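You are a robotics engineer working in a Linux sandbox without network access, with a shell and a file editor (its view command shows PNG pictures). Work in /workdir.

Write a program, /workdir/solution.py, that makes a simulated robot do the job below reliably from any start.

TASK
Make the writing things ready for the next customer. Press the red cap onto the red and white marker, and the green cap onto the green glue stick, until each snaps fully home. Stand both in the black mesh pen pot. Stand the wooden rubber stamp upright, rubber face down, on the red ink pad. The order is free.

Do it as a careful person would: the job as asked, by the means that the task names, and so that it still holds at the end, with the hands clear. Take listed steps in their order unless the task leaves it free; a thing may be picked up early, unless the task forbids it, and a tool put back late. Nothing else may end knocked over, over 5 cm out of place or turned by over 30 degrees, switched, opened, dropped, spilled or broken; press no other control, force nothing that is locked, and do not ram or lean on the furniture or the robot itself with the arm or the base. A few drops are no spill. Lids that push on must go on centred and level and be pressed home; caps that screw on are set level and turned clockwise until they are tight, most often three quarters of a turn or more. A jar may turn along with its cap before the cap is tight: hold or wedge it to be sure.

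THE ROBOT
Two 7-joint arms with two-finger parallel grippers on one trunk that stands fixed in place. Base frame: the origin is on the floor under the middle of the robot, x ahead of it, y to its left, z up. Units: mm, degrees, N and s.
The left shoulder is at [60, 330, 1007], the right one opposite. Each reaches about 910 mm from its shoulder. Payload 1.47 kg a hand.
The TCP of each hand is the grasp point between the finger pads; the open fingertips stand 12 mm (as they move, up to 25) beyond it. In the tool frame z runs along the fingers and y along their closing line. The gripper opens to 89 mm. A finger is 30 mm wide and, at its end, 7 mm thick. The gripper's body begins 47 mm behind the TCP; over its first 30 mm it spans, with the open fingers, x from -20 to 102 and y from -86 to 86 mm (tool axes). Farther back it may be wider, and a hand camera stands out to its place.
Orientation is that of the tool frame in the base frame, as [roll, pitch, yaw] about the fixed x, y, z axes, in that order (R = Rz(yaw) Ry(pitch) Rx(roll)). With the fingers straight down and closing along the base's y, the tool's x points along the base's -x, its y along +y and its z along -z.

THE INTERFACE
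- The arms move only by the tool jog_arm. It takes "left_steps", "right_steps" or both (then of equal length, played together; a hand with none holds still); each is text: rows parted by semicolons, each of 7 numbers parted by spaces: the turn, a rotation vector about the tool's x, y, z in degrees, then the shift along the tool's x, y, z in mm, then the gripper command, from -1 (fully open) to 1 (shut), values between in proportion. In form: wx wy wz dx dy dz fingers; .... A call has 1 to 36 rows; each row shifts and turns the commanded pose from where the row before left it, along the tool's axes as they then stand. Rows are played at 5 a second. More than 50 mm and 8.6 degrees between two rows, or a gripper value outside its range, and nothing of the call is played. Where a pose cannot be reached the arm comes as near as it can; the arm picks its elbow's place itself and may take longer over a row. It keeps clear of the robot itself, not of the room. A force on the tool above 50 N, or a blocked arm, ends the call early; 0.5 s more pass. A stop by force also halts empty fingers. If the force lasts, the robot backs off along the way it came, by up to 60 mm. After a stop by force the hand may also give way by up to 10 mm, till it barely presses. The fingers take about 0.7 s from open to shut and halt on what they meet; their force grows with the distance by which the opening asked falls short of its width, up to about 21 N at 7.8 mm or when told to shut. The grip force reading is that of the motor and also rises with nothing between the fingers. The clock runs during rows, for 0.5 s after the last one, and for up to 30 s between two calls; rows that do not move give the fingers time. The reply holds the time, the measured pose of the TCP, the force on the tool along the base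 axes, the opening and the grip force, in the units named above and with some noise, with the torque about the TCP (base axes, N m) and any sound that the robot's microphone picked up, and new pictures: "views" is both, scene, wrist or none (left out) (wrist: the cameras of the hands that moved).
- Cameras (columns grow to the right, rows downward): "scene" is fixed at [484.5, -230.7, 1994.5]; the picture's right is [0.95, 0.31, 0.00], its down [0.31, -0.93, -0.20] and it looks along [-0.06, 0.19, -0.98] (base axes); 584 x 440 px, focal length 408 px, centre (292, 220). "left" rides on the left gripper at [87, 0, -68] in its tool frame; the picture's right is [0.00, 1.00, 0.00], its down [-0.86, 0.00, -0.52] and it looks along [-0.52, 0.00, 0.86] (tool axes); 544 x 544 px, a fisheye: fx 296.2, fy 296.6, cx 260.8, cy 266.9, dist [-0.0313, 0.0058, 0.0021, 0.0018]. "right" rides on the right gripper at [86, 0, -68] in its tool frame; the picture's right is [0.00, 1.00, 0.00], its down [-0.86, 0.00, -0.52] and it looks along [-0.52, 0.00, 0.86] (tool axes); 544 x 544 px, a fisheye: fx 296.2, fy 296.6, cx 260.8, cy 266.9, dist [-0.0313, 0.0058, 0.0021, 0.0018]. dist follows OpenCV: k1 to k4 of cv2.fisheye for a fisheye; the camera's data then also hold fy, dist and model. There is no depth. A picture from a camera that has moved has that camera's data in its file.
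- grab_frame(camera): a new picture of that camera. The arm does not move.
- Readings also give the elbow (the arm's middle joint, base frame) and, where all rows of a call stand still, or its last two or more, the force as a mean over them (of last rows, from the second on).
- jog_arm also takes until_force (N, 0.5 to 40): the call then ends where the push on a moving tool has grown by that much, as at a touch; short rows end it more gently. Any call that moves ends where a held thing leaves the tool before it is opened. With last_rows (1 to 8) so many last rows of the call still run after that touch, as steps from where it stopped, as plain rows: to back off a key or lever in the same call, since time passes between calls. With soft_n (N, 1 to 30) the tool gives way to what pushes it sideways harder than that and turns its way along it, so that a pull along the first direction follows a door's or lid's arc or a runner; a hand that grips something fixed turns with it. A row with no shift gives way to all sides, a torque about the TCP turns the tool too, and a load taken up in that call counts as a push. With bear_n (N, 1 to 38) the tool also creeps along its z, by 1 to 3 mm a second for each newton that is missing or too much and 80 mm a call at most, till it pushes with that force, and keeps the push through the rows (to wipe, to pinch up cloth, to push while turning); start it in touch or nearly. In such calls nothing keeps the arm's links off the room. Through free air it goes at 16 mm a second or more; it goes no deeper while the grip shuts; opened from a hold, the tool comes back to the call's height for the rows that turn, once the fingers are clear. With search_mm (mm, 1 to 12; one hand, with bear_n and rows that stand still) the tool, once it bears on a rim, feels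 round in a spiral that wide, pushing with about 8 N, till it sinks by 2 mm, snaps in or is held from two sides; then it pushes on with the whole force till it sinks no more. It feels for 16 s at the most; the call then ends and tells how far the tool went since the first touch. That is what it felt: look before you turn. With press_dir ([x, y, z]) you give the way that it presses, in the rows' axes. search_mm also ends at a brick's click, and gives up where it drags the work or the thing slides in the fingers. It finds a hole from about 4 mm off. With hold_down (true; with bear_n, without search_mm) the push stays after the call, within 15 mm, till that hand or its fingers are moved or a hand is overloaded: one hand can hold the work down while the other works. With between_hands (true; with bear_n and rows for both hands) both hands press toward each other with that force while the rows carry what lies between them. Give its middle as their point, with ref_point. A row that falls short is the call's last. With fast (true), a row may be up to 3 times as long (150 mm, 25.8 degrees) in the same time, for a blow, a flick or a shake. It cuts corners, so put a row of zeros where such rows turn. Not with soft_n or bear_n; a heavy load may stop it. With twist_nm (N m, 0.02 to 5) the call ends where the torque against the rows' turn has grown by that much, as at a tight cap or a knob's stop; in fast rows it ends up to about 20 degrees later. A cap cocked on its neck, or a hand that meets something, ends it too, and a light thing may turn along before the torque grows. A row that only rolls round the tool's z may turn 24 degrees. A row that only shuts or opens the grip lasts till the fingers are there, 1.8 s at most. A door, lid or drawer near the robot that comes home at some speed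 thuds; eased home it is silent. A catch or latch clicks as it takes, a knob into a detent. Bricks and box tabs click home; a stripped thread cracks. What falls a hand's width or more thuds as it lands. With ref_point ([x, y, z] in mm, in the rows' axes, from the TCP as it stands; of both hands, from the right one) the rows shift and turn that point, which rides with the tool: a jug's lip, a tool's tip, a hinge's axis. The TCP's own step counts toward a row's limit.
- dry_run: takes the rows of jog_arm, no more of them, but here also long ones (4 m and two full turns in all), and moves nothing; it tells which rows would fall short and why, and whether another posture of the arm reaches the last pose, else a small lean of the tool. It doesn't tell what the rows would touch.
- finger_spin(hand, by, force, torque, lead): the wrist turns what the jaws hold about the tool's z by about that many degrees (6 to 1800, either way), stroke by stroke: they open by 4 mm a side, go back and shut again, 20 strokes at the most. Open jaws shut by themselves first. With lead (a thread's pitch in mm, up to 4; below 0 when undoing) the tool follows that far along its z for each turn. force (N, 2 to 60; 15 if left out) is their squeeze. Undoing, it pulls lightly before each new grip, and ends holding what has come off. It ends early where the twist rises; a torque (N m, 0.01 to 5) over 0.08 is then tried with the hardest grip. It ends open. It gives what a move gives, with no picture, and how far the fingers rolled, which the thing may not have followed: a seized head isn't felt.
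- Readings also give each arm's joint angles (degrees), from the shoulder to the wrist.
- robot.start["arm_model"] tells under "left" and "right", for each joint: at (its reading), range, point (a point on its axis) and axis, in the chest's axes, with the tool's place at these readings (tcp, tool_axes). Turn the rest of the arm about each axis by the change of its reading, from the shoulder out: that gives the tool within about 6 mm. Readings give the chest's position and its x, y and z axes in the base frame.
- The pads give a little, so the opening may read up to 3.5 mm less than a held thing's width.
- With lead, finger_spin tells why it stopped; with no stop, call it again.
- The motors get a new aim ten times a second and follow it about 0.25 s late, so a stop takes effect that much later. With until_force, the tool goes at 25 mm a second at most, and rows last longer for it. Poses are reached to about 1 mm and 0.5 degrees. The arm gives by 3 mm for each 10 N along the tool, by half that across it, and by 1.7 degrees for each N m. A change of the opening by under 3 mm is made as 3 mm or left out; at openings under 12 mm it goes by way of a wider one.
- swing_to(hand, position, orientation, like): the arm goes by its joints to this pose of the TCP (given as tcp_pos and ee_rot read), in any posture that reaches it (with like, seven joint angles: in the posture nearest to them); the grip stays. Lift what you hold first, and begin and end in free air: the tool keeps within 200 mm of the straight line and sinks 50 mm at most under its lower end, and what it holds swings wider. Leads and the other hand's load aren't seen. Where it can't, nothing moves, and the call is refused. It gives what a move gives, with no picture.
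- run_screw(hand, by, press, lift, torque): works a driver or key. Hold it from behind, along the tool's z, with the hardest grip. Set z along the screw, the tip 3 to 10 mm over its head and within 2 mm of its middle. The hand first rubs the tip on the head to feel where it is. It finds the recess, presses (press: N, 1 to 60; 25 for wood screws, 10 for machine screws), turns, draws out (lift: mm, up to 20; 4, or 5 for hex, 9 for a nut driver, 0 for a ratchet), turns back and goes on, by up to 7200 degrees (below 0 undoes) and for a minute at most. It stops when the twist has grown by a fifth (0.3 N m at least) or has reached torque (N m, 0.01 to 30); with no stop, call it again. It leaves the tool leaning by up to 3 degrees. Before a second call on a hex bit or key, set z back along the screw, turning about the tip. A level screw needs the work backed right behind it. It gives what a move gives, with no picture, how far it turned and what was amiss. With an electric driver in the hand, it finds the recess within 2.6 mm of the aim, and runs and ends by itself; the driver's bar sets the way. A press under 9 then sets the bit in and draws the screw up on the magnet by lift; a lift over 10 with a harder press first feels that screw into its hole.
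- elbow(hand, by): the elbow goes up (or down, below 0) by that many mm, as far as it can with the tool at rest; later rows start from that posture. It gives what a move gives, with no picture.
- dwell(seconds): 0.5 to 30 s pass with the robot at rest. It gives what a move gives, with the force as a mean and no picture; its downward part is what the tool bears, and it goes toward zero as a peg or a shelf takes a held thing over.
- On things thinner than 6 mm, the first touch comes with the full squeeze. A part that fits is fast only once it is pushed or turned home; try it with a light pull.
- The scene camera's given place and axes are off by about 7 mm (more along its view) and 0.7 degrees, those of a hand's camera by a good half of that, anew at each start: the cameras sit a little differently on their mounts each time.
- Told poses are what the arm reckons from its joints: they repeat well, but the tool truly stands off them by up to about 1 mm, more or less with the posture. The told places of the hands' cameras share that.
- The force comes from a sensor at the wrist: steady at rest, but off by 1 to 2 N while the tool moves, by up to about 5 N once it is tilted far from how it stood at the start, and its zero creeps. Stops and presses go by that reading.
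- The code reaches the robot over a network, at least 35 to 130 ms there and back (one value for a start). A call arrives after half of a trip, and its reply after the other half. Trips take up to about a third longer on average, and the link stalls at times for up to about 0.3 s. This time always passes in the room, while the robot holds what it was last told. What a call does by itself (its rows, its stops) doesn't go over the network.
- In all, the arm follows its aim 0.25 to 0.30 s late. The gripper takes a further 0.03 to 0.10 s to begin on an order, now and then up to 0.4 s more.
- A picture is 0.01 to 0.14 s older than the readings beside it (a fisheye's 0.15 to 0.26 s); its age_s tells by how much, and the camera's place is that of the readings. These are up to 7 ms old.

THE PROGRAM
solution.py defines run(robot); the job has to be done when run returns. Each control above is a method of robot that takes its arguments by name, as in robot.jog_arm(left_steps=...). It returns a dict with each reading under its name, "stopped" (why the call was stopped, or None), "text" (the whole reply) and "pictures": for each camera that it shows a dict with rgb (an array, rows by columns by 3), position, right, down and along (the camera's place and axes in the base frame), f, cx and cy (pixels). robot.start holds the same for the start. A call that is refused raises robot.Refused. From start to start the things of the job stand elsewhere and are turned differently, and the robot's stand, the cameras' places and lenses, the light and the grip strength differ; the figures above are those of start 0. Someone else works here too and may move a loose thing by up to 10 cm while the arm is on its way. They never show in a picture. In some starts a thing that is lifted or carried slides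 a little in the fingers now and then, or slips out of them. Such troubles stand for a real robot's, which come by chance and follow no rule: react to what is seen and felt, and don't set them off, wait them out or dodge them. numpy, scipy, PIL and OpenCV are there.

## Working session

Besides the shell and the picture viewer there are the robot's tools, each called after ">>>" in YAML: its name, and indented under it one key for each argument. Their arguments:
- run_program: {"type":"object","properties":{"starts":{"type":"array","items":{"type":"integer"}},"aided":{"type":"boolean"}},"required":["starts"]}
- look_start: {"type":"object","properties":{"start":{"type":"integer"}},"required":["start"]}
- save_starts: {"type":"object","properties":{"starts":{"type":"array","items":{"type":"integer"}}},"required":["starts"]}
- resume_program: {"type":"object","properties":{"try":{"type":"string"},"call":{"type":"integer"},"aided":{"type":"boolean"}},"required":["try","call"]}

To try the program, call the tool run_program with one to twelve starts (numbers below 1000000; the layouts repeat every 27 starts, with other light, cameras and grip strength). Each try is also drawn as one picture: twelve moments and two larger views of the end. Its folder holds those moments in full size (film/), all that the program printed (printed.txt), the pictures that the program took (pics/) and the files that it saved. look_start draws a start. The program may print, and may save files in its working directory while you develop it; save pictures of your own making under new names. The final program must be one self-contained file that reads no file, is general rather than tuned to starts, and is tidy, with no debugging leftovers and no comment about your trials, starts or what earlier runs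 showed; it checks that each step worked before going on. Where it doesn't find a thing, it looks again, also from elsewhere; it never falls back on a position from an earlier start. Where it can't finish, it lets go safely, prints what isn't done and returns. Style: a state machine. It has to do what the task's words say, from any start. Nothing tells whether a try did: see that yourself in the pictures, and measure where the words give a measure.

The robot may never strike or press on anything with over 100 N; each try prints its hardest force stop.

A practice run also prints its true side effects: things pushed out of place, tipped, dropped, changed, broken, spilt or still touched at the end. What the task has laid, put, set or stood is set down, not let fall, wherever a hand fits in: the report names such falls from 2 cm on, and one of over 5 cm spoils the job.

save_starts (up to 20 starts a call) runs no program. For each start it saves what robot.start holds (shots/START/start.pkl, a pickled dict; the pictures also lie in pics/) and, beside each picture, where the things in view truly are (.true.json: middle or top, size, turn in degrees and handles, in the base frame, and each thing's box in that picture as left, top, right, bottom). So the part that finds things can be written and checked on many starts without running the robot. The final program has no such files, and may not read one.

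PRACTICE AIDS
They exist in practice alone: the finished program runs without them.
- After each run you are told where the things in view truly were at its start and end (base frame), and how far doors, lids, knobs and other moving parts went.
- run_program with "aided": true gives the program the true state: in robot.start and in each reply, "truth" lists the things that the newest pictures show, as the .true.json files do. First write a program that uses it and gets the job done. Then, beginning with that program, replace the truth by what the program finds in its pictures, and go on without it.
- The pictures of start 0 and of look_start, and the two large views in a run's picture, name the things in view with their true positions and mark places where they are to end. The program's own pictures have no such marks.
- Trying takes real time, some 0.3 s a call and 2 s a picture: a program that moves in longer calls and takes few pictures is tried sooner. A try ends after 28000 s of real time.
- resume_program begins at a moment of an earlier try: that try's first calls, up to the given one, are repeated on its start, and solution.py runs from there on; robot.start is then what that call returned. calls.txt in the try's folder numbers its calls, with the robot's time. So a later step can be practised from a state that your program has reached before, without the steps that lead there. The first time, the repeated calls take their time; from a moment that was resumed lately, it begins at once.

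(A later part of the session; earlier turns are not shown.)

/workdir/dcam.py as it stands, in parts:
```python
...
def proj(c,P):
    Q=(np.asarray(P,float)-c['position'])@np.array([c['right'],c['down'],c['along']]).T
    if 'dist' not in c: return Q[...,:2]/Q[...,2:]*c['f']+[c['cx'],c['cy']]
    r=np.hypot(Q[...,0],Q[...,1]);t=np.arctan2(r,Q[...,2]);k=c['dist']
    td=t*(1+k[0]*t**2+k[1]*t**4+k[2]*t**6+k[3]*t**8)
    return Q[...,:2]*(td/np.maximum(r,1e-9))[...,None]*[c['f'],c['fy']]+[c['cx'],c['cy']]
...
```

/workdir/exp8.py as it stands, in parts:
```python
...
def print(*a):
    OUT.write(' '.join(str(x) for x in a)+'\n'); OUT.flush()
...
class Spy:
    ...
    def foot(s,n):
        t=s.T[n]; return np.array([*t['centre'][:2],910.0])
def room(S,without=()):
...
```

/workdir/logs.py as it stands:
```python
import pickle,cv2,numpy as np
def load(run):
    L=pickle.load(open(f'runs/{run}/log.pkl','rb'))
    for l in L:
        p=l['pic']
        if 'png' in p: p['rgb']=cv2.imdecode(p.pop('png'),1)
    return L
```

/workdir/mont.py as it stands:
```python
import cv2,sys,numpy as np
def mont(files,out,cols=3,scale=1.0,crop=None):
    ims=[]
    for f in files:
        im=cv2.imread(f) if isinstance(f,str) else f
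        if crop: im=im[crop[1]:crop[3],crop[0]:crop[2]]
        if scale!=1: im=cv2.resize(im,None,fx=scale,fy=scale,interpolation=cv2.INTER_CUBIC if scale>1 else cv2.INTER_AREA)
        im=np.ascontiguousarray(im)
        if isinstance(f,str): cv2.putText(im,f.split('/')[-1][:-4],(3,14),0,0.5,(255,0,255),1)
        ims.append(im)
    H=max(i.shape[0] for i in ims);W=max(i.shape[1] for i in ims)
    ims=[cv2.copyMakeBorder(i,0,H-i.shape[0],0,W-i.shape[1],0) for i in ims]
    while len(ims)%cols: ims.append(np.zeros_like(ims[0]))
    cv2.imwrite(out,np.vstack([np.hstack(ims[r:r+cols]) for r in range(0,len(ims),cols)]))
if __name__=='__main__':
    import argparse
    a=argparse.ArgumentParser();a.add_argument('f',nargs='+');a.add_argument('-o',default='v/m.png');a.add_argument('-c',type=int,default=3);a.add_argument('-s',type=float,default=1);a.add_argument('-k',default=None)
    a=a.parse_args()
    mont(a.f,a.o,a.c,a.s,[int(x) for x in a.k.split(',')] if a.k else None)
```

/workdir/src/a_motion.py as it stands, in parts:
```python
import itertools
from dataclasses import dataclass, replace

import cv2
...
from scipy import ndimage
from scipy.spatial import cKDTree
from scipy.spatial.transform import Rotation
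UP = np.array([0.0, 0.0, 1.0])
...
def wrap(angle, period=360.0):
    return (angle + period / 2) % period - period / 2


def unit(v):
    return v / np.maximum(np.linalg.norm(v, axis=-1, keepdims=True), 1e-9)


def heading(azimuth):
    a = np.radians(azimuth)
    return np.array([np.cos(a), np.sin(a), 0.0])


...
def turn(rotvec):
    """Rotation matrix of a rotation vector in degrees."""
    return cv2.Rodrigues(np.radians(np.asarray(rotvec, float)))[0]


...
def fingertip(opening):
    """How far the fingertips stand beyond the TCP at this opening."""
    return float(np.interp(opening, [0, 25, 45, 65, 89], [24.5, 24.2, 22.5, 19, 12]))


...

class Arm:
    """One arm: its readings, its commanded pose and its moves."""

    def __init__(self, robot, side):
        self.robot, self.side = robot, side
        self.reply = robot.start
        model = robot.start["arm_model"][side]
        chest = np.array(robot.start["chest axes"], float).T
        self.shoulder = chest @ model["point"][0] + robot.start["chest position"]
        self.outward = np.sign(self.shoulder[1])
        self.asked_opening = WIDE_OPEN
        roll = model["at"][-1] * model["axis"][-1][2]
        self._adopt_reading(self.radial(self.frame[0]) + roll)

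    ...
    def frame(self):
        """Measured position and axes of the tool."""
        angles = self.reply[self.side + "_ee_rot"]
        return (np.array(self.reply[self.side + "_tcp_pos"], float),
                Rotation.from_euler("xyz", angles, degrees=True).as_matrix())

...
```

View /workdir/v/m.png

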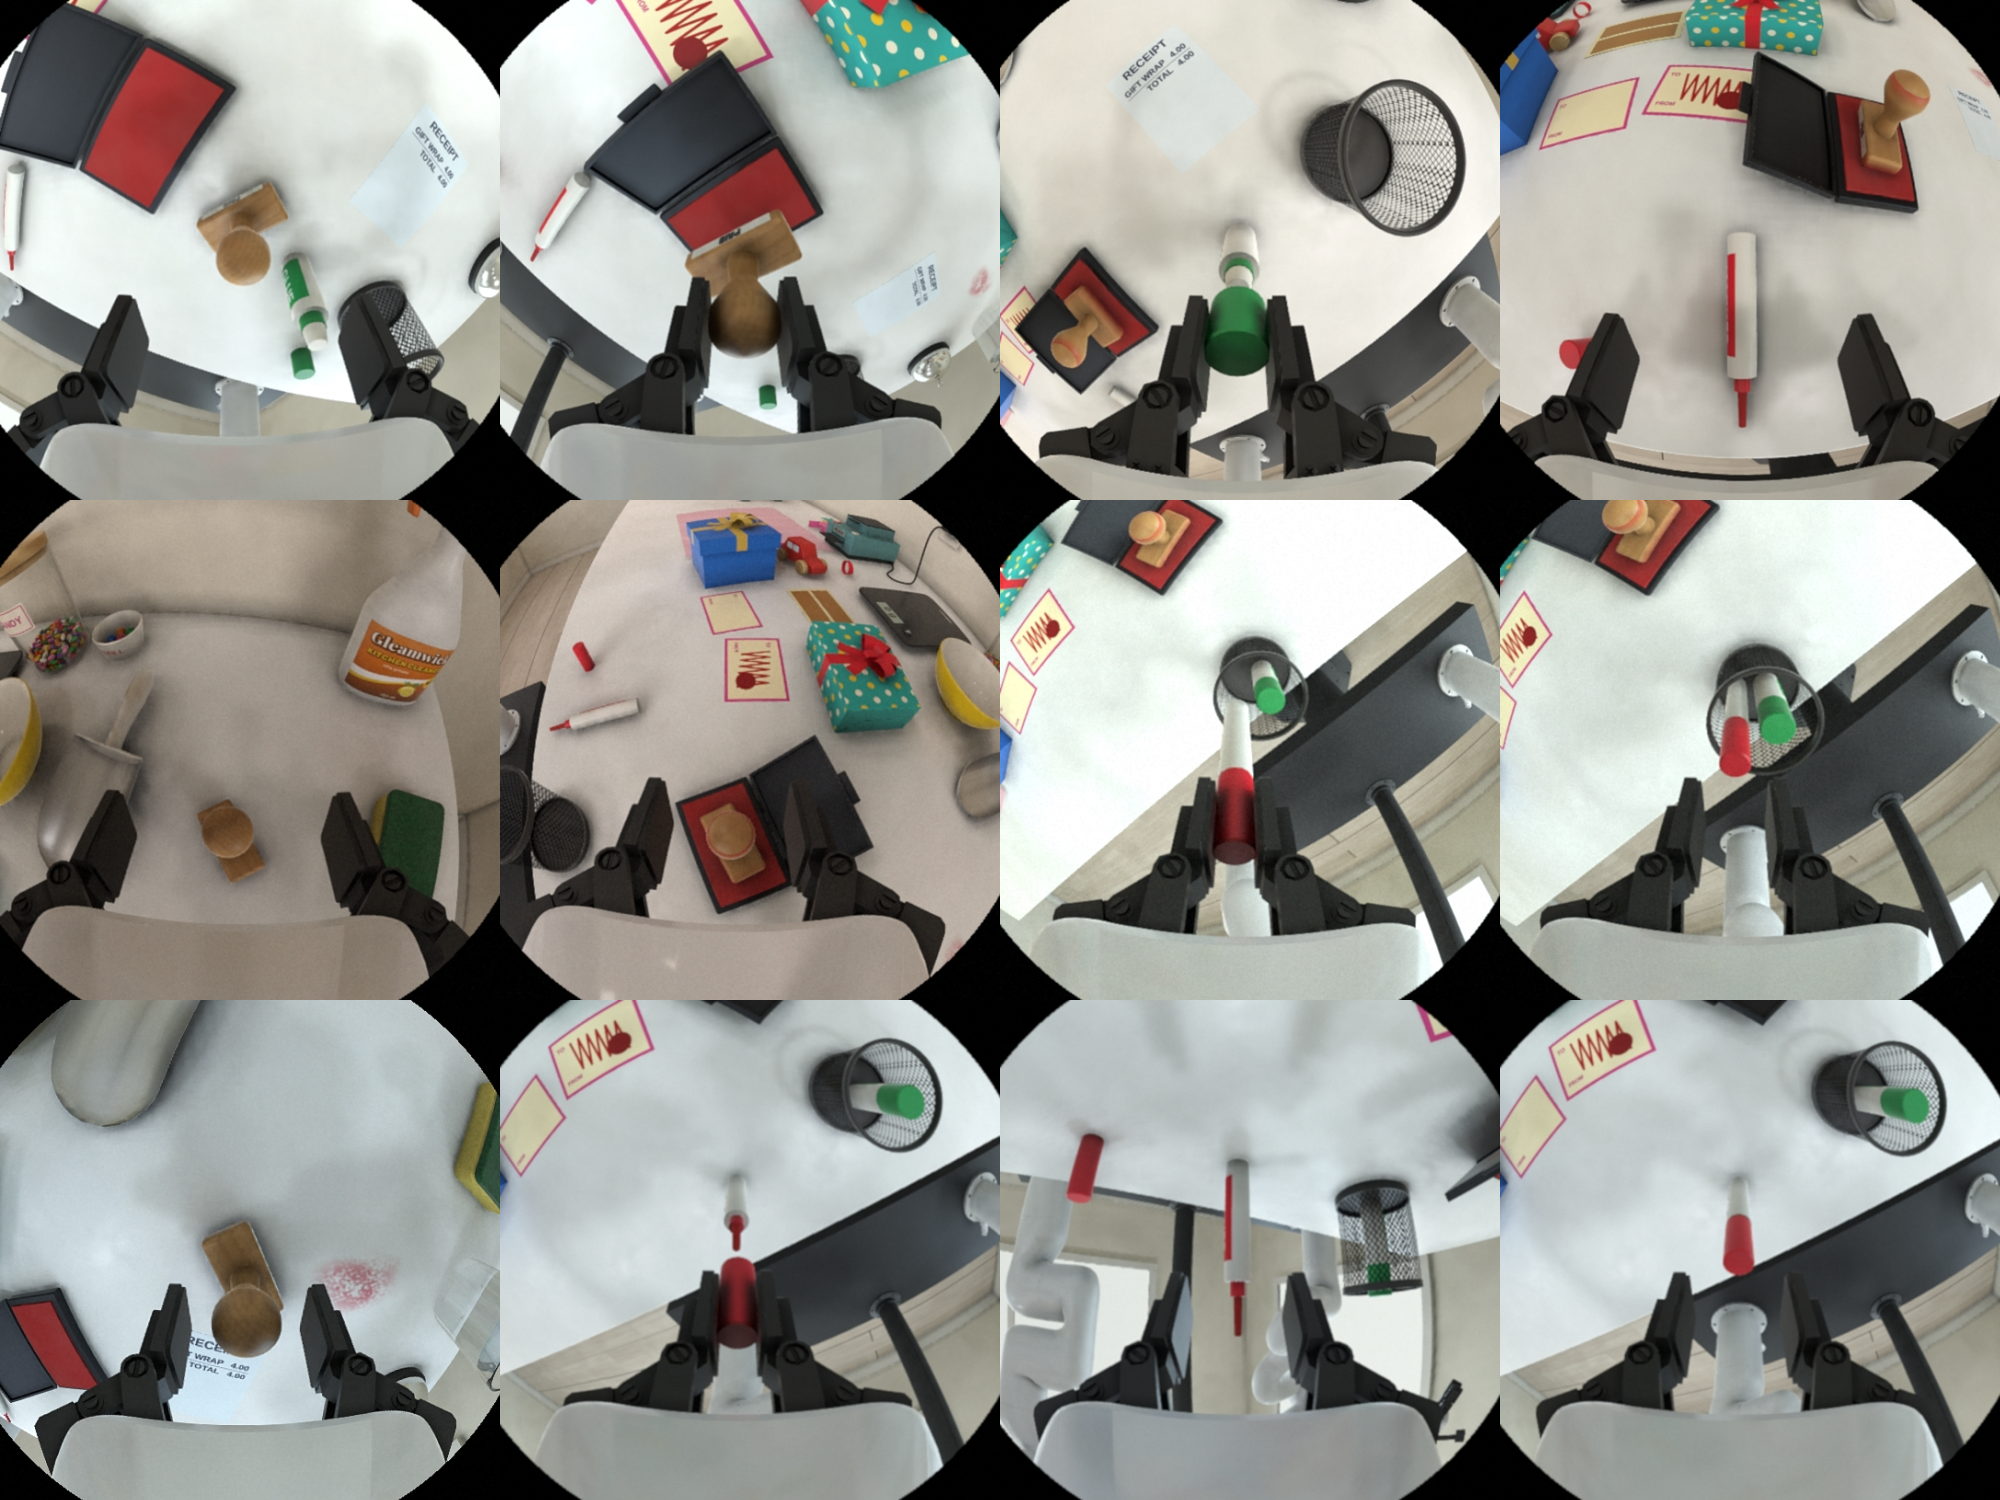

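```bash
cd /workdir && cat > t.py <<'E'
import logs,cv2,numpy as np,dcam,collections
S=collections.defaultdict(list)
for s in (0,2,3,4,5,7,8,9,10,11,14,15):
    L=logs.load(f'012_start{s}')
    for l in L[1:34]:
        p=l['pic']; 
        if 'dist' not in p or not l['seen']: continue
        p={k:(np.array(v) if isinstance(v,list) else v) for k,v in p.items()}
        im=cv2.GaussianBlur(p['rgb'].astype(np.float32),(0,0),0.8)
        top=im[:400:4,::4].reshape(-1,3); v=top.min(1); w=np.median(top[v>=np.percentile(v,70)],0)
        im=im/w; hsv=cv2.cvtColor(im,cv2.COLOR_RGB2HSV)
        S['white'].append([w[0]/w[1],w[2]/w[1],w[1]])
        T=l['truth']
        for n,dz in (('marker cap',0),('glue stick cap',0),('rubber stamp',22),('rubber stamp',-22),('ink pad',7),('wrapped gift',25),('sponge',15),('packing tape strip',0),('pen pot',-45),('ink pad lid',0),('gift card',0),('receipt card',0)):
            if n in l['seen']:
                q=dcam.proj(p,np.array(T[n]['centre'])+[0,0,dz])
                if 20<q[0]<524 and 20<q[1]<(300 if abs(q[0]-260)>20 else 400) and np.hypot(*(q-266))<290: S[n,dz].append(hsv[int(q[1]),int(q[0])])
        for P,n in (([150,0,0],'floor'),([450,-700,0],'floor')):
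            q=dcam.proj(p,P)
            if 20<q[0]<524 and 20<q[1]<300 and l['tag']=='survey': S[n].append(hsv[int(q[1]),int(q[0])])
for k,v in S.items():
    v=np.array(v)
    if k!='white': v[:,0]=(v[:,0]+60)%360-60
    print(k,len(v),*[np.round(np.percentile(v[:,i],[2,10,50,90,98]),2) for i in range(3)])
E
python3 t.py
python3 -c "
import logs,cv2,numpy as np
from mont import mont
L=logs.load('012_start3'); ims=[]
ims.append(L[5]['pic']['rgb'][290:500,60:270,::-1]); ims.append(L[2]['pic']['rgb'][290:500,60:270,::-1])
l=[l for l in L if l['tag']=='hover marker'][0]; ims.append(l['pic']['rgb'][20:230,300:510,::-1])
L=logs.load('012_start14'); l=[l for l in L if l['tag']=='stood marker'][0]; ims.append(l['pic']['rgb'][150:360,300:510,::-1])
L=logs.load('012_start8'); l=[l for l in L if l['tag']=='hover marker'][0]; ims.append(l['pic']['rgb'][290:500,260:470,::-1])
l=[l for l in L if l['tag']=='hover rubber stamp'][0]; ims.append(l['pic']['rgb'][220:430,160:370,::-1])
mont(ims,'v/m.png',3,3)
"
```

```text
white 372 [0.93 0.96 1.   1.03 1.06] [0.92 0.94 0.96 1.   1.03] [168.09 181.12 205.66 235.86 251.27]
('marker cap', 0) 62 [-4.37 -4.09 -3.02 -2.12 -1.87] [0.52 0.64 0.69 0.74 0.75] [0.59 0.61 0.76 0.93 0.96]
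('glue stick cap', 0) 236 [132.88 135.18 137.93 140.26 141.18] [0.42 0.51 0.59 0.66 0.69] [0.3  0.38 0.51 0.69 0.73]
('rubber stamp', -22) 188 [26.89 28.77 30.05 31.08 31.71] [0.42 0.46 0.53 0.57 0.6 ] [0.35 0.45 0.59 0.68 0.77]
('ink pad', 7) 170 [-7.400e-01 -2.000e-02  2.539e+01  3.087e+01  3.196e+01] [0.13 0.47 0.56 0.7  0.71] [0.21 0.4  0.59 0.7  0.73]
('pen pot', -45) 139 [-34.54  -4.87  32.54 139.57 265.61] [0.01 0.02 0.05 0.1  0.34] [0.16 0.17 0.24 0.37 0.44]
('ink pad lid', 0) 139 [-29.85  10.33 169.41 233.94 289.5 ] [0.01 0.02 0.08 0.16 0.33] [0.13 0.14 0.17 0.27 0.33]
('gift card', 0) 66 [42.03 44.36 45.46 47.46 50.15] [0.18 0.19 0.2  0.21 0.21] [0.98 1.   1.04 1.05 1.06]
('receipt card', 0) 163 [143.83 197.93 205.32 211.22 218.25] [0.02 0.05 0.06 0.07 0.1 ] [0.17 0.86 0.99 1.05 1.09]
floor 96 [-32.53  12.06 152.26 241.69 264.83] [0.   0.   0.01 0.04 0.43] [0.2  0.3  0.98 1.08 1.13]
('wrapped gift', 25) 41 [-4.5  -4.38 -3.67 -3.18 -2.88] [0.66 0.72 0.77 0.8  0.86] [0.55 0.66 0.85 0.9  0.94]
('packing tape strip', 0) 30 [29.65 29.98 30.68 34.55 36.71] [0.33 0.35 0.52 0.6  0.6 ] [0.64 0.66 0.71 0.79 0.88]
('rubber stamp', 22) 143 [17.19 28.07 30.22 31.5  31.87] [0.44 0.48 0.52 0.56 0.59] [0.4  0.46 0.63 0.79 0.83]
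('sponge', 15) 22 [126.23 128.8  132.3  132.96 135.65] [0.25 0.33 0.42 0.44 0.45] [0.33 0.35 0.36 0.4  0.41]
```

View /workdir/v/m.png

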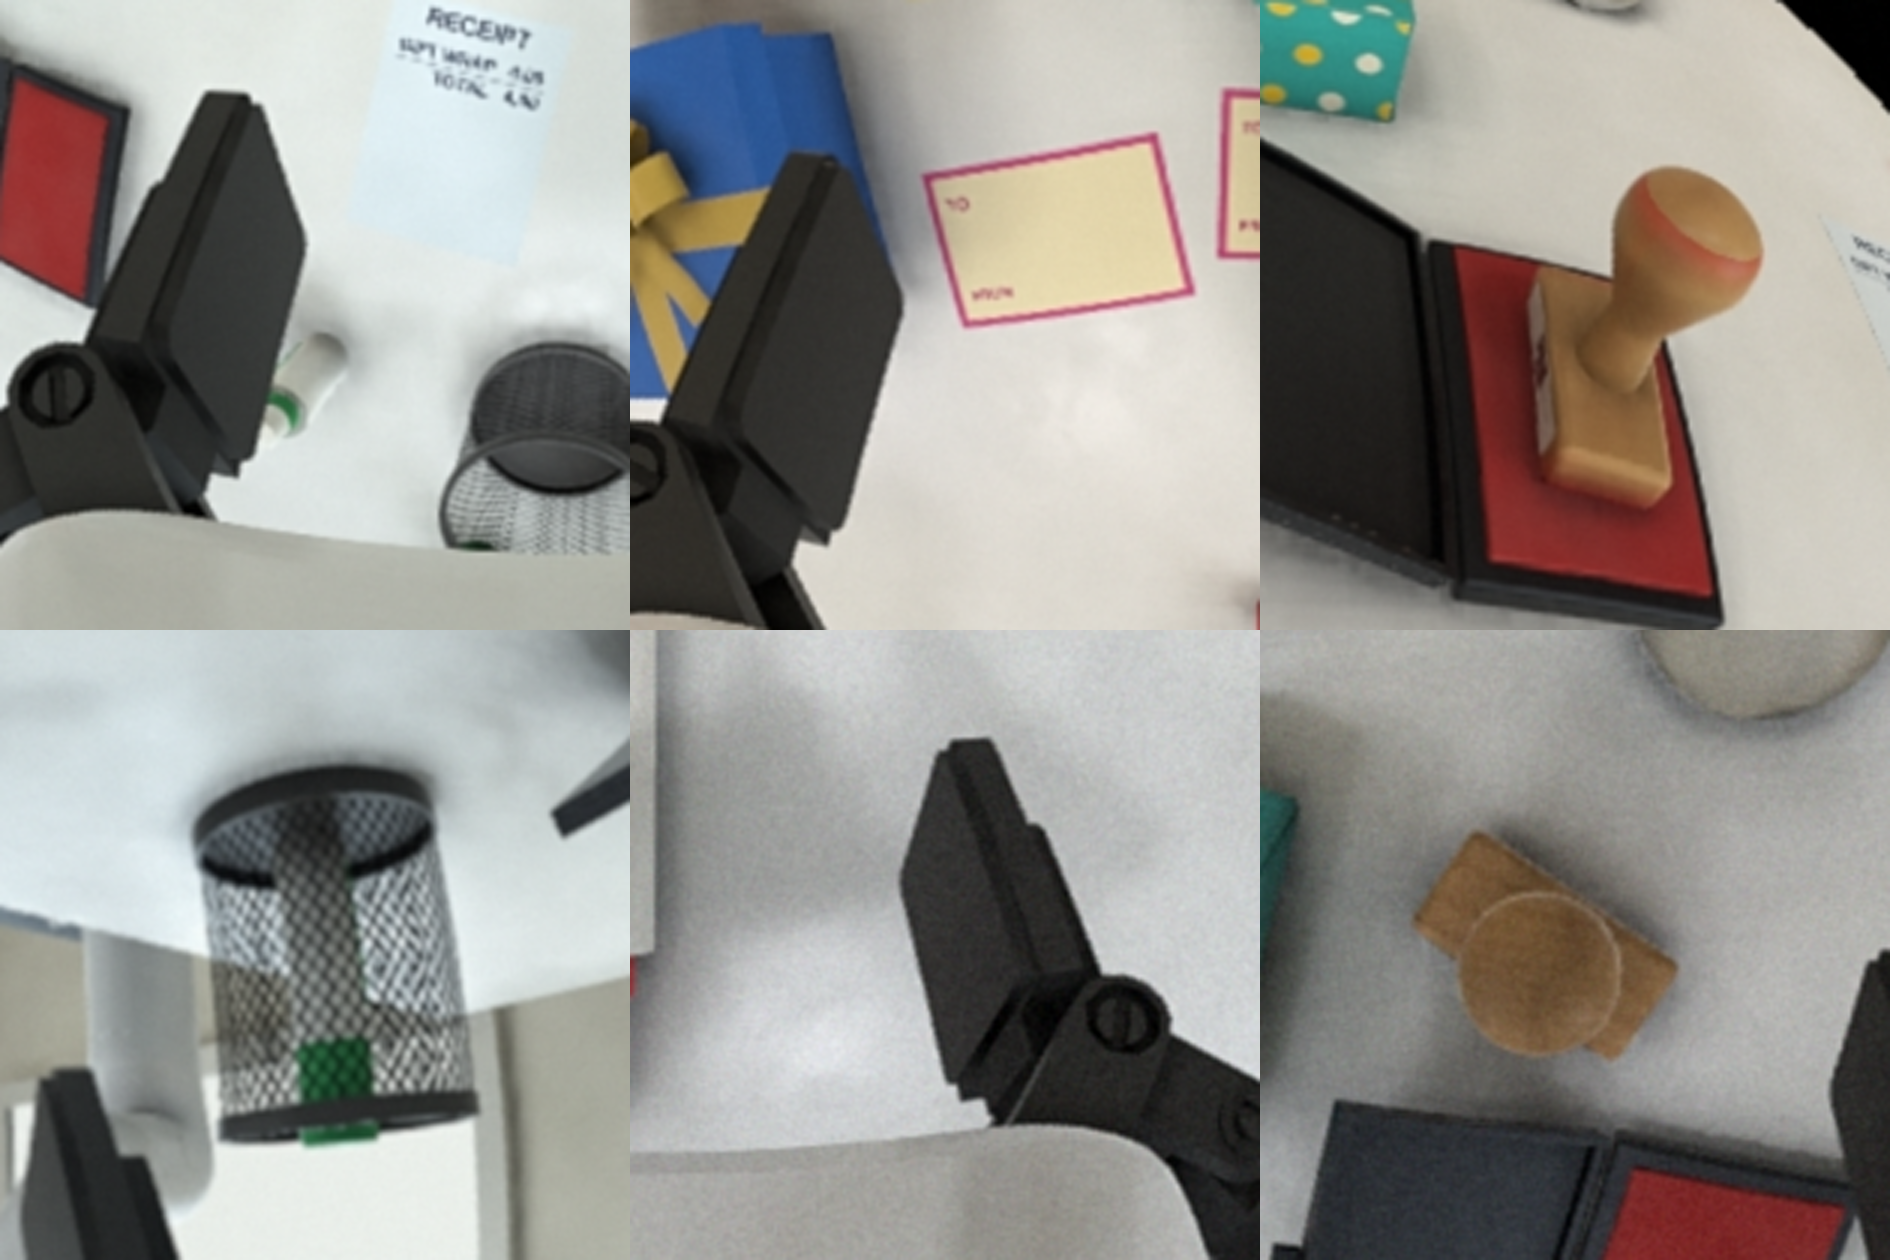

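```bash
cd /workdir && sed -i 's/^from scipy.spatial import cKDTree/from scipy.spatial import ConvexHull, cKDTree/' src/a_motion.py && cat > src/b_shapes.py <<'E'


# --------------------------------------------------------------------------
# The things, as convex parts of one colour each
# --------------------------------------------------------------------------

RED, GREEN, WOOD, BLACK, WHITE = range(5)


def lathe(*profile):
    """Corners of a round part from its (radius, height) pairs."""
    return np.array([(*(radius * heading(a))[:2], z)
                     for radius, z in profile for a in range(0, 360, 15)])


def box(xs, ys, zs):
    return np.array(list(itertools.product(xs, ys, zs)), float)


class Shape:
    """Convex parts with points along their edges; the first part is the one searched for."""

    def __init__(self, *parts, spacing=3.0):
        self.colours = [colour for colour, _ in parts]
        self.corners = [corners for _, corners in parts]
        self.anchor = (self.corners[0].min(0) + self.corners[0].max(0)) / 2
        self.faces, rows = [], []
        for index, corners in enumerate(self.corners):
            hull = ConvexHull(corners)
            self.faces.append(np.unique(hull.equations.round(6), axis=0))
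            normals = hull.equations[:, :3]
            for i, k in itertools.product(range(len(normals)), range(3)):
                j = hull.neighbors[i, k]
                if j > i and normals[i] @ normals[j] < 0.9999:
                    a, b = corners[np.delete(hull.simplices[i], k)]
                    length = np.linalg.norm(b - a)
                    count = max(1, round(length / spacing))
                    rows += [(*(a + (n + 0.5) / count * (b - a)), *unit(b - a), *normals[i],
                              *normals[j], length / count, index) for n in range(count)]
        rows = np.array(rows)
        self.points, self.tangents = rows[:, 0:3], rows[:, 3:6]
        self.normals = rows[:, 6:12].reshape(-1, 2, 3)
        self.lengths, self.owners = rows[:, 12], rows[:, 13].astype(int)

    def entries(self, eye, points):
        """For each part: at what fraction of the way to each point a ray enters it."""
        result = []
        for faces in self.faces:
            start = faces[:, :3] @ eye + faces[:, 3] + 0.4
            slope = (points - eye) @ faces[:, :3].T + 1e-9
            crossing = -start / slope
            enter = np.where(slope < 0, crossing, 0).max(axis=1)
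            leave = np.where(slope > 0, crossing, np.inf).min(axis=1)
            result.append(np.where(enter < leave, enter, np.inf))
        return np.array(result)

    def outline(self, eye):
        """The visible outline: points, outward directions, the colour inside, lengths."""
        to_eye = eye - self.points
        front = np.einsum("ijk,ik->ij", self.normals, to_eye) > 0
        on = np.flatnonzero(front[:, 0] != front[:, 1])
        points, owners = self.points[on], self.owners[on]
        outward = unit(np.cross(self.tangents[on], to_eye[on]))
        outward *= np.sign(np.sum(outward * self.normals[on].sum(axis=1), axis=1))[:, None]
        entries = self.entries(eye, points)
        entries[owners, np.arange(len(on))] = np.inf
        nearest, colours = entries.min(axis=0), np.array(self.colours)
        inside = colours[owners]
        behind = np.where(np.isfinite(nearest), colours[entries.argmin(axis=0)], -1)
        keep = (nearest > 0.998) & (inside != behind)
        swap = (inside == WHITE) & (behind >= 0)
        outward[swap] *= -1
        inside = np.where(swap, behind, inside)
        return points[keep], outward[keep], inside[keep], self.lengths[on][keep]


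def rest(height, roll=0.0, pitch=0.0, turns=1):
    """The poses (height of the foot, axes) of one way of resting, turned about the vertical."""
    return [(height, Rotation.from_euler("xyz", [roll, pitch, yaw], degrees=True).as_matrix())
            for yaw in np.arange(turns) * 15.0]


@dataclass(frozen=True, eq=False)
class Kind:
    """A sort of thing. Its z axis runs from its foot to its top."""
    name: str
    shape: Shape
    length: float
    width: float
    rests: tuple


def rod(name, width, *parts):
    length = max(corners[:, 2].max() for _, corners in parts)
    return Kind(name, Shape(*parts), length, width, (rest(0), rest(width / 2, 90, 0, 24)))


BARREL = (WHITE, lathe((9, 0), (9, 88)))
TUBE = (WHITE, lathe((12.5, 0), (12.5, 65)))
MARKER = rod("marker", 18, (RED, lathe((5.2, 88), (5.2, 99.5))),
             (RED, lathe((2.9, 99.5), (2.3, 127))), BARREL)
GLUE = rod("glue stick", 25, (GREEN, lathe((8.5, 65), (8.5, 76))),
           (WHITE, lathe((7.8, 76), (6.8, 89))), TUBE)
RED_CAP = rod("red cap", 18, (RED, lathe((9, 0), (9, 45))))
GREEN_CAP = rod("green cap", 25, (GREEN, lathe((12.5, 0), (12.5, 31))))
CAPPED_MARKER = rod("capped marker", 18, (RED, lathe((9, 90), (9, 135))), BARREL)
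CAPPED_GLUE = rod("capped glue stick", 25, (GREEN, lathe((12.5, 66), (12.5, 97))), TUBE)

PAD_TOP = 14.0
KNOB = 63.0
STAMP = Kind("stamp", Shape(
    (WOOD, lathe((7, 42), (12.5, 53), (15.8, 61), (15.8, 67), (13, 73), (7, 77), (1, 78))),
    (WOOD, lathe((8, 23), (7, 42))),
    (WOOD, box((-30.5, 30.5), (-15.5, 15.5), (5, 23))), spacing=4), 78, 32,
    (rest(0, 0, 0, 12), rest(PAD_TOP, 0, 0, 12), rest(16, 90, 0, 24), rest(38, 0, 110, 24)))
PAD = Kind("ink pad", Shape(
    (RED, box((-49, 49), (-30, 30), (12.5, PAD_TOP))),
    (BLACK, box((-55, 55), (-36, 36), (0, 12.5))),
    (BLACK, box((-55, 55), (0, 72), (-7, 0)) @ turn([30, 0, 0]).T + [0, 39, 10]), spacing=8),
    PAD_TOP, 72, (rest(0, 0, 0, 24),))
POT_FLOOR = 4.0
POT = Kind("pen pot", Shape((BLACK, lathe((37, 0), (40, 98))), spacing=8), 98, 80, (rest(0),))


@dataclass(frozen=True, eq=False)
class Thing:
    """A thing at a place."""
    kind: Kind
    foot: np.ndarray
    axes: np.ndarray

    def placed(self, points):
        return points @ self.axes.T + self.foot

    def local(self, points):
        return (points - self.foot) @ self.axes

    def point(self, height):
        """The point on the axis at this distance from the foot."""
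        return self.foot + height * self.axes[:, 2]

    def moved(self, shift, rotvec=(0, 0, 0), pivot=None):
        spin, pivot = turn(rotvec), self.foot if pivot is None else pivot
        return Thing(self.kind, pivot + spin @ (self.foot - pivot) + shift, spin @ self.axes)

    @property
    def anchor(self):
        return self.placed(self.kind.shape.anchor)

    @property
    def lean(self):
        return float(np.degrees(np.arccos(np.clip(self.axes[2, 2], -1, 1))))
E
cat > src/c_sight.py <<'E'


# --------------------------------------------------------------------------
# Sight
# --------------------------------------------------------------------------

def ramp(values, zero, one):
    return np.clip((values - zero) / (one - zero), 0, 1)


class View:
    """A hand camera's picture, with its colours sorted and the gripper masked out."""

    def __init__(self, picture, tool, opening, mount_error):
        self.lens = {key: picture[key] for key in ("f", "fy", "cx", "cy", "dist")}
        self.tool, self.opening = tool, opening
        self.eye = np.array(picture["position"], float) + tool[1] @ mount_error
        self.axes = np.array([picture[key] for key in ("right", "down", "along")], float)
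        self.open = self._mask(picture["rgb"])
        rgb = cv2.GaussianBlur(picture["rgb"].astype(np.float32), (0, 0), 0.7)
        sample = rgb[self.open > 0][::7]
        bright = sample.min(axis=1)
        rgb /= np.median(sample[bright >= np.percentile(bright, 70)], axis=0)
        hue, chroma, value = cv2.split(cv2.cvtColor(rgb, cv2.COLOR_RGB2HSV))
        chroma = chroma * value
        vivid = chroma / (value + 0.08)
        self.rgb = np.uint8(np.clip(rgb * 200, 0, 255))
        self.tints = np.uint8(255 * np.dstack([
            ramp(abs(wrap(hue + 3)), 20, 12) * ramp(vivid, 0.20, 0.40),
            ramp(abs(wrap(hue - 138)), 26, 16) * ramp(vivid, 0.14, 0.30),
            ramp(abs(wrap(hue - 29)), 15, 9) * ramp(vivid, 0.22, 0.36),
            ramp(value, 0.70, 0.45) * ramp(chroma, 0.16, 0.10)]))

    def _mask(self, rgb):
        """Where the picture shows the room."""
        rows, columns = np.indices(rgb.shape[:2])
        mask = np.uint8(np.hypot(columns - self.lens["cx"], rows - self.lens["cy"]) < 296)
        at, axes = self.tool
        for corners in gripper_outline(self.opening):
            between = np.vstack([corners[:, None] + k * (corners - corners[:, None])
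                                 for k in (0, 0.25, 0.5)]).reshape(-1, 3)
            hull = cv2.convexHull(np.int32(self.project(between @ axes.T + at).round()))
            cv2.fillConvexPoly(mask, hull, 0)
        return cv2.erode(mask, np.ones((5, 5), np.uint8), borderValue=0)

    def project(self, points):
        local = (points - self.eye) @ self.axes.T
        aside = np.maximum(np.hypot(local[..., 0], local[..., 1]), 1e-9)
        angle = np.minimum(np.arctan2(aside, local[..., 2]), 1.5)
        bent = angle * np.polyval([*self.lens["dist"][::-1], 1], angle ** 2)
        return (local[..., :2] * (bent / aside)[..., None] * [self.lens["f"], self.lens["fy"]]
                + [self.lens["cx"], self.lens["cy"]])

    @staticmethod
    def read(image, pixels):
        """The image's values at these pixels (nearest ones; those outside take the border's)."""
        columns = np.clip(np.rint(pixels[..., 0]).astype(int), 0, image.shape[1] - 1)
        rows = np.clip(np.rint(pixels[..., 1]).astype(int), 0, image.shape[0] - 1)
        return image[rows, columns]

    def sees(self, points):
        return self.read(self.open, self.project(points)) > 0

    def outline(self, thing, others=()):
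        """The thing's outline in this picture, less what other things hide."""
        points, outward, colours, lengths = thing.kind.shape.outline(thing.local(self.eye))
        points, outward = thing.placed(points), outward @ thing.axes.T
        free = np.ones(len(points), bool)
        for other in others:
            if other.kind is not POT:
                entries = other.kind.shape.entries(other.local(self.eye), other.local(points))
                free &= entries.min(axis=0) > 1
        points, outward = points[free], outward[free]
        pixels = self.project(points)
        step = self.project(points + 0.1 * outward) - pixels
        scale = np.linalg.norm(step, axis=1) * 10
        return Outline(points, outward, colours[free], lengths[free], pixels, unit(step), scale)

    def evidence(self, line, shifts=np.zeros((1, 2)), depth=2.0):
        """How well the outline is borne out at each shift (0 to 1), and what part is in view."""
        pixels = line.pixels + shifts[:, None]
        inner, outer = pixels - depth * line.normals, pixels + depth * line.normals
        weights = line.lengths * (self.read(self.open, inner) > 0)
        white = line.colours == WHITE
        index = np.arange(len(white)), np.where(white, 0, line.colours)
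        tinted = (self.read(self.tints, inner)[:, index[0], index[1]].astype(float)
                  - self.read(self.tints, outer)[:, index[0], index[1]])
        total = weights[:, ~white].sum(axis=1)
        score = (ramp(tinted, 0, 200) * weights)[:, ~white].sum(axis=1) / (total + 1e-6)
        if white.any():
            green = self.rgb[..., 1]
            step = abs(self.read(green, inner[:, white]).astype(float) - self.read(green, outer[:, white]))
            edges = (ramp(step, 4, 14) * weights[:, white]).sum(axis=1) + 5
            score *= 0.65 + 0.35 * edges / (weights[:, white].sum(axis=1) + 10)
        return score, total / (line.lengths[~white].sum() + 1e-6)

    def edge_offsets(self, line, reach):
        """How far outside each outline point the true edge lies (pixels), and how sure that is."""
        steps = np.arange(-reach - 3, reach + 3.1, 0.5)
        across = np.float32(line.pixels[:, None] + steps[:, None] * line.normals[:, None])
        each = np.arange(len(across))
        tint = cv2.remap(self.tints, across, None, cv2.INTER_LINEAR)[each, :, line.colours % WHITE] / 255
        fall = -ndimage.gaussian_filter1d(tint, 1.5, order=1, axis=1)[:, 6:-6]
        best = np.argmax(fall * np.exp(-(steps[6:-6] / reach) ** 2), axis=1)
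        around = best[:, None] + np.arange(13)
        rgb = cv2.remap(self.rgb, across, None, cv2.INTER_LINEAR)[each[:, None], around].astype(float)
        contrast = rgb[:, 2:4].mean(axis=1) - rgb[:, -3:].mean(axis=1)
        share = np.einsum("ijk,ik->ij", rgb - rgb[:, -3:].mean(axis=1, keepdims=True), contrast)
        share = np.clip(share / (np.sum(contrast ** 2, axis=1, keepdims=True) + 1), 0, 1)
        offsets = steps[best + 3] + 0.5 * (share[:, 3:].sum(axis=1) - 0.5)
        return offsets, ramp(fall[each, best], 0.03, 0.12) * (line.colours != WHITE)


Outline = namedtuple("Outline", "points outward colours lengths pixels normals scale")


def freedoms(shifts=(), turns=()):
    """Rows of (shift, turn): the ways in which a fit may move a thing, each by its usual amount."""
    return np.array([[*s, 0, 0, 0] for s in shifts] + [[0, 0, 0, *t] for t in turns], float)


ON_COUNTER = freedoms([(15, 0, 0), (0, 15, 0)], [(0, 0, 15)])


def fit(thing, views, ways=ON_COUNTER, others=(), pivot=None, reach=6.0, masked=True):
    """Move the thing until its outline lies on the edges in the pictures."""
    amounts = np.zeros(len(ways))
    pivot = thing.anchor if pivot is None else pivot
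    moved = thing
    for window in np.geomspace(reach, 2.0, 8):
        normal, right = np.eye(len(ways)), -amounts
        centre = pivot + amounts @ ways[:, :3]
        for view in views:
            line = view.outline(moved, others)
            if not len(line.points):
                continue
            offsets, sure = view.edge_offsets(line, np.ceil(window))
            if masked:
                sure = sure * view.read(view.open, line.pixels - 2 * line.normals)
            twist = np.radians(np.cross(line.points - centre, line.outward))
            rows = np.hstack([line.outward, twist]) @ ways.T * line.scale[:, None]
            weights = sure * np.minimum(line.lengths * line.scale / 5, 1) / (1 + (3 * offsets / window) ** 2)
            normal = normal + rows.T @ (weights[:, None] * rows)
            right = right + rows.T @ (weights * offsets)
        amounts = amounts + np.linalg.solve(normal, right)
        moved = thing.moved(amounts @ ways[:, :3], amounts @ ways[:, 3:], pivot)
    return moved


def match(thing, views, others=()):
    """How well the pictures bear a thing out, from 0 to 1; None if they don't show its place."""
    total = weight = 0.0
    for view in views:
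        line = view.outline(thing, others)
        if np.sum(line.colours != WHITE) >= 6:
            score, seen = view.evidence(line, NUDGES if len(views) > 1 else NUDGES[4:5])
            best = np.argmax(score * (seen > 0.5))
            share = (seen[best] > 0.5) * seen[best] * np.mean(line.scale)
            total, weight = total + share * score[best], weight + share
    return total / weight if weight else None


NUDGES = np.array(list(itertools.product((-1.5, 0, 1.5), repeat=2)))
CELL, TILE = 3.0, 16


def search(kind, views, counter, area, rests=None, others=()):
    """The best place for a thing in an area (x0, x1, y0, y1) of the counter, and its match."""
    xs, ys = np.arange(area[0], area[1], CELL), np.arange(area[2], area[3], CELL)
    cells = np.dstack([*np.meshgrid(xs, ys, indexing="ij"), np.zeros((len(xs), len(ys)))])
    colour = kind.shape.colours[0]
    guesses = []
    for poses in rests or kind.rests:
        things = [Thing(kind, np.array([0, 0, counter + height]), axes) for height, axes in poses]
        anchors = cells + things[0].anchor[2] * UP
        pixels = [view.project(anchors) for view in views]
        seen = np.array([view.read(view.open, p) for view, p in zip(views, pixels)]) > 0
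        tinted = np.array([view.read(cv2.dilate(view.tints[..., colour], np.ones((7, 7))), p)
                           for view, p in zip(views, pixels)]) > 128
        votes = np.sum(seen & tinted, axis=0)
        likely = (votes >= min(2, len(views))) & (votes >= 0.6 * seen.sum(axis=0))
        found = []
        for i, j in np.unique(np.argwhere(likely) // TILE, axis=0):
            tile = np.s_[max(i * TILE - 1, 0):(i + 1) * TILE + 1, max(j * TILE - 1, 0):(j + 1) * TILE + 1]
            found.append(best_in_tile(things, views, anchors[tile], likely[tile]))
        guesses += [thing for _, thing in sorted(found, key=lambda f: -f[0])[:3]]
    fitted = [fit(thing, views, others=others) for thing in guesses]
    return max(((match(thing, views, others) or 0.0, thing) for thing in fitted),
               key=lambda pair: pair[0], default=(0.0, None))


def best_in_tile(things, views, anchors, likely):
    """Try each of these poses with its anchor in each likely cell of a small tile."""
    middle = anchors[likely].mean(axis=0)
    views = [view for view in views if view.sees(middle)]
    shifts = [view.project(anchors[likely]) - view.project(middle) for view in views]
    best = (0.0, things[0].moved(middle - things[0].anchor))
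    for thing in things:
        thing = thing.moved(middle - thing.anchor)
        total, weight = np.zeros(likely.shape), 1e-6
        for view, shift in zip(views, shifts):
            line = view.outline(thing)
            scores = np.zeros(likely.shape)
            scores[likely] = view.evidence(line, shift, max(2.0, 2 * np.mean(line.scale)))[0]
            total += np.mean(line.scale) * (scores + ndimage.maximum_filter(scores, 3)) / 2
            weight += np.mean(line.scale)
        cell = np.unravel_index(np.argmax(total), total.shape)
        if total[cell] / weight > best[0]:
            best = (total[cell] / weight, thing.moved(anchors[cell] - middle))
    return best
E
python3 - <<'E'
s=open('/workdir/src/a_motion.py').read()
s=s.replace("import itertools\n","import itertools\nfrom collections import namedtuple\n")
s=s.replace('''class Arm:
''','''def gripper_outline(opening):
    """Corners of the blocks that hide the room from the hand's camera, in the tool frame."""
    tip, half = fingertip(opening), opening / 2
    blocks = [box((-20, 45), (-44, 44), (-75, -51))]
    for s in (-1, 1):
        blocks.append(box((-15, 15), (s * half, s * (half + 12)), (tip - 42, tip)))
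        blocks.append(np.vstack([box((-14, 14), (s * (half + 2), s * (half + 24)), (tip - 45, tip - 30)),
                                 box((-14, 14), (s * 10, s * (half + 40) / 2 + s * 36), (-70, -50))]))
    return blocks


class Arm:
''')
open('/workdir/src/a_motion.py','w').write(s)
E
git mv 2>/dev/null; mv src/c_room.py src/d_room.py
cat > dev.py <<'E'
import glob,logs,sys
for f in sorted(glob.glob('/workdir/src/*.py')): exec(compile(open(f).read(),f,'exec'))
from mont import mont
np.set_printoptions(precision=2,suppress=True,linewidth=200)
def mkview(l,err=np.zeros(3)):
    r=l['last']; s=l['cam']
    tool=(np.array(r[s+'_tcp_pos'],float),Rotation.from_euler('xyz',r[s+'_ee_rot'],degrees=True).as_matrix())
    return View(l['pic'],tool,r[s+'_grip_width'],err)
TN={'marker':MARKER,'glue stick':GLUE,'marker cap':RED_CAP,'glue stick cap':GREEN_CAP,'rubber stamp':STAMP,'ink pad':PAD,'pen pot':POT}
def truething(t):
    k=TN[t['name']]; R=Rotation.from_euler('xyz',[-t['tilt'] if t['tilt']>3 else 0,0,t['yaw']+(180 if t['tilt']>3 else 0)],degrees=True).as_matrix()
    th=Thing(k,np.array(t['centre'])-R[:,2]*k.length/2,R)
    if t['tilt']<3 and abs(th.foot[2]-910)<1.1: th.foot[2]=910
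    return th
def draw(view,things,scale=1,mask=True,crop=None,others=()):
    im=view.rgb[:,:,::-1].copy()
    if mask: im[(view.open==0)&(cv2.dilate(view.open,np.ones((3,3)))>0)]=(255,255,0)
    o=np.zeros(2)
    if crop is not None:
        c=np.clip(np.int32(crop[0]),crop[1],544-crop[1]); o=c-crop[1]; im=im[o[1]:o[1]+2*crop[1],o[0]:o[0]+2*crop[1]]
    im=cv2.resize(im,None,fx=scale,fy=scale,interpolation=cv2.INTER_CUBIC)
    for t in things:
        ln=view.outline(t,[x for x in others if x is not t])
        for p,c in zip(ln.pixels,ln.colours):
            q=(p-o+0.5)*scale-0.5; cv2.circle(im,(int(round(q[0])),int(round(q[1]))),1 if scale>1.5 else 0,(255,0,255) if c!=WHITE else (255,128,0),-1)
    return im
E
cat > t.py <<'E'
from dev import *
L=logs.load('012_start3'); ims=[]
for t in ('survey','hover rubber stamp','at rubber stamp','over pad','over glue stick','hover marker','held marker','at marker cap'):
    l=[l for l in L[1:] if l['tag']==t][0]; v=mkview(l)
    ims.append(draw(v,[truething(l['truth'][n]) for n in TN if n in l['truth']]))
mont(ims,'v/m.png',4,1)
E
python3 t.py
```

```text
(no output)
```

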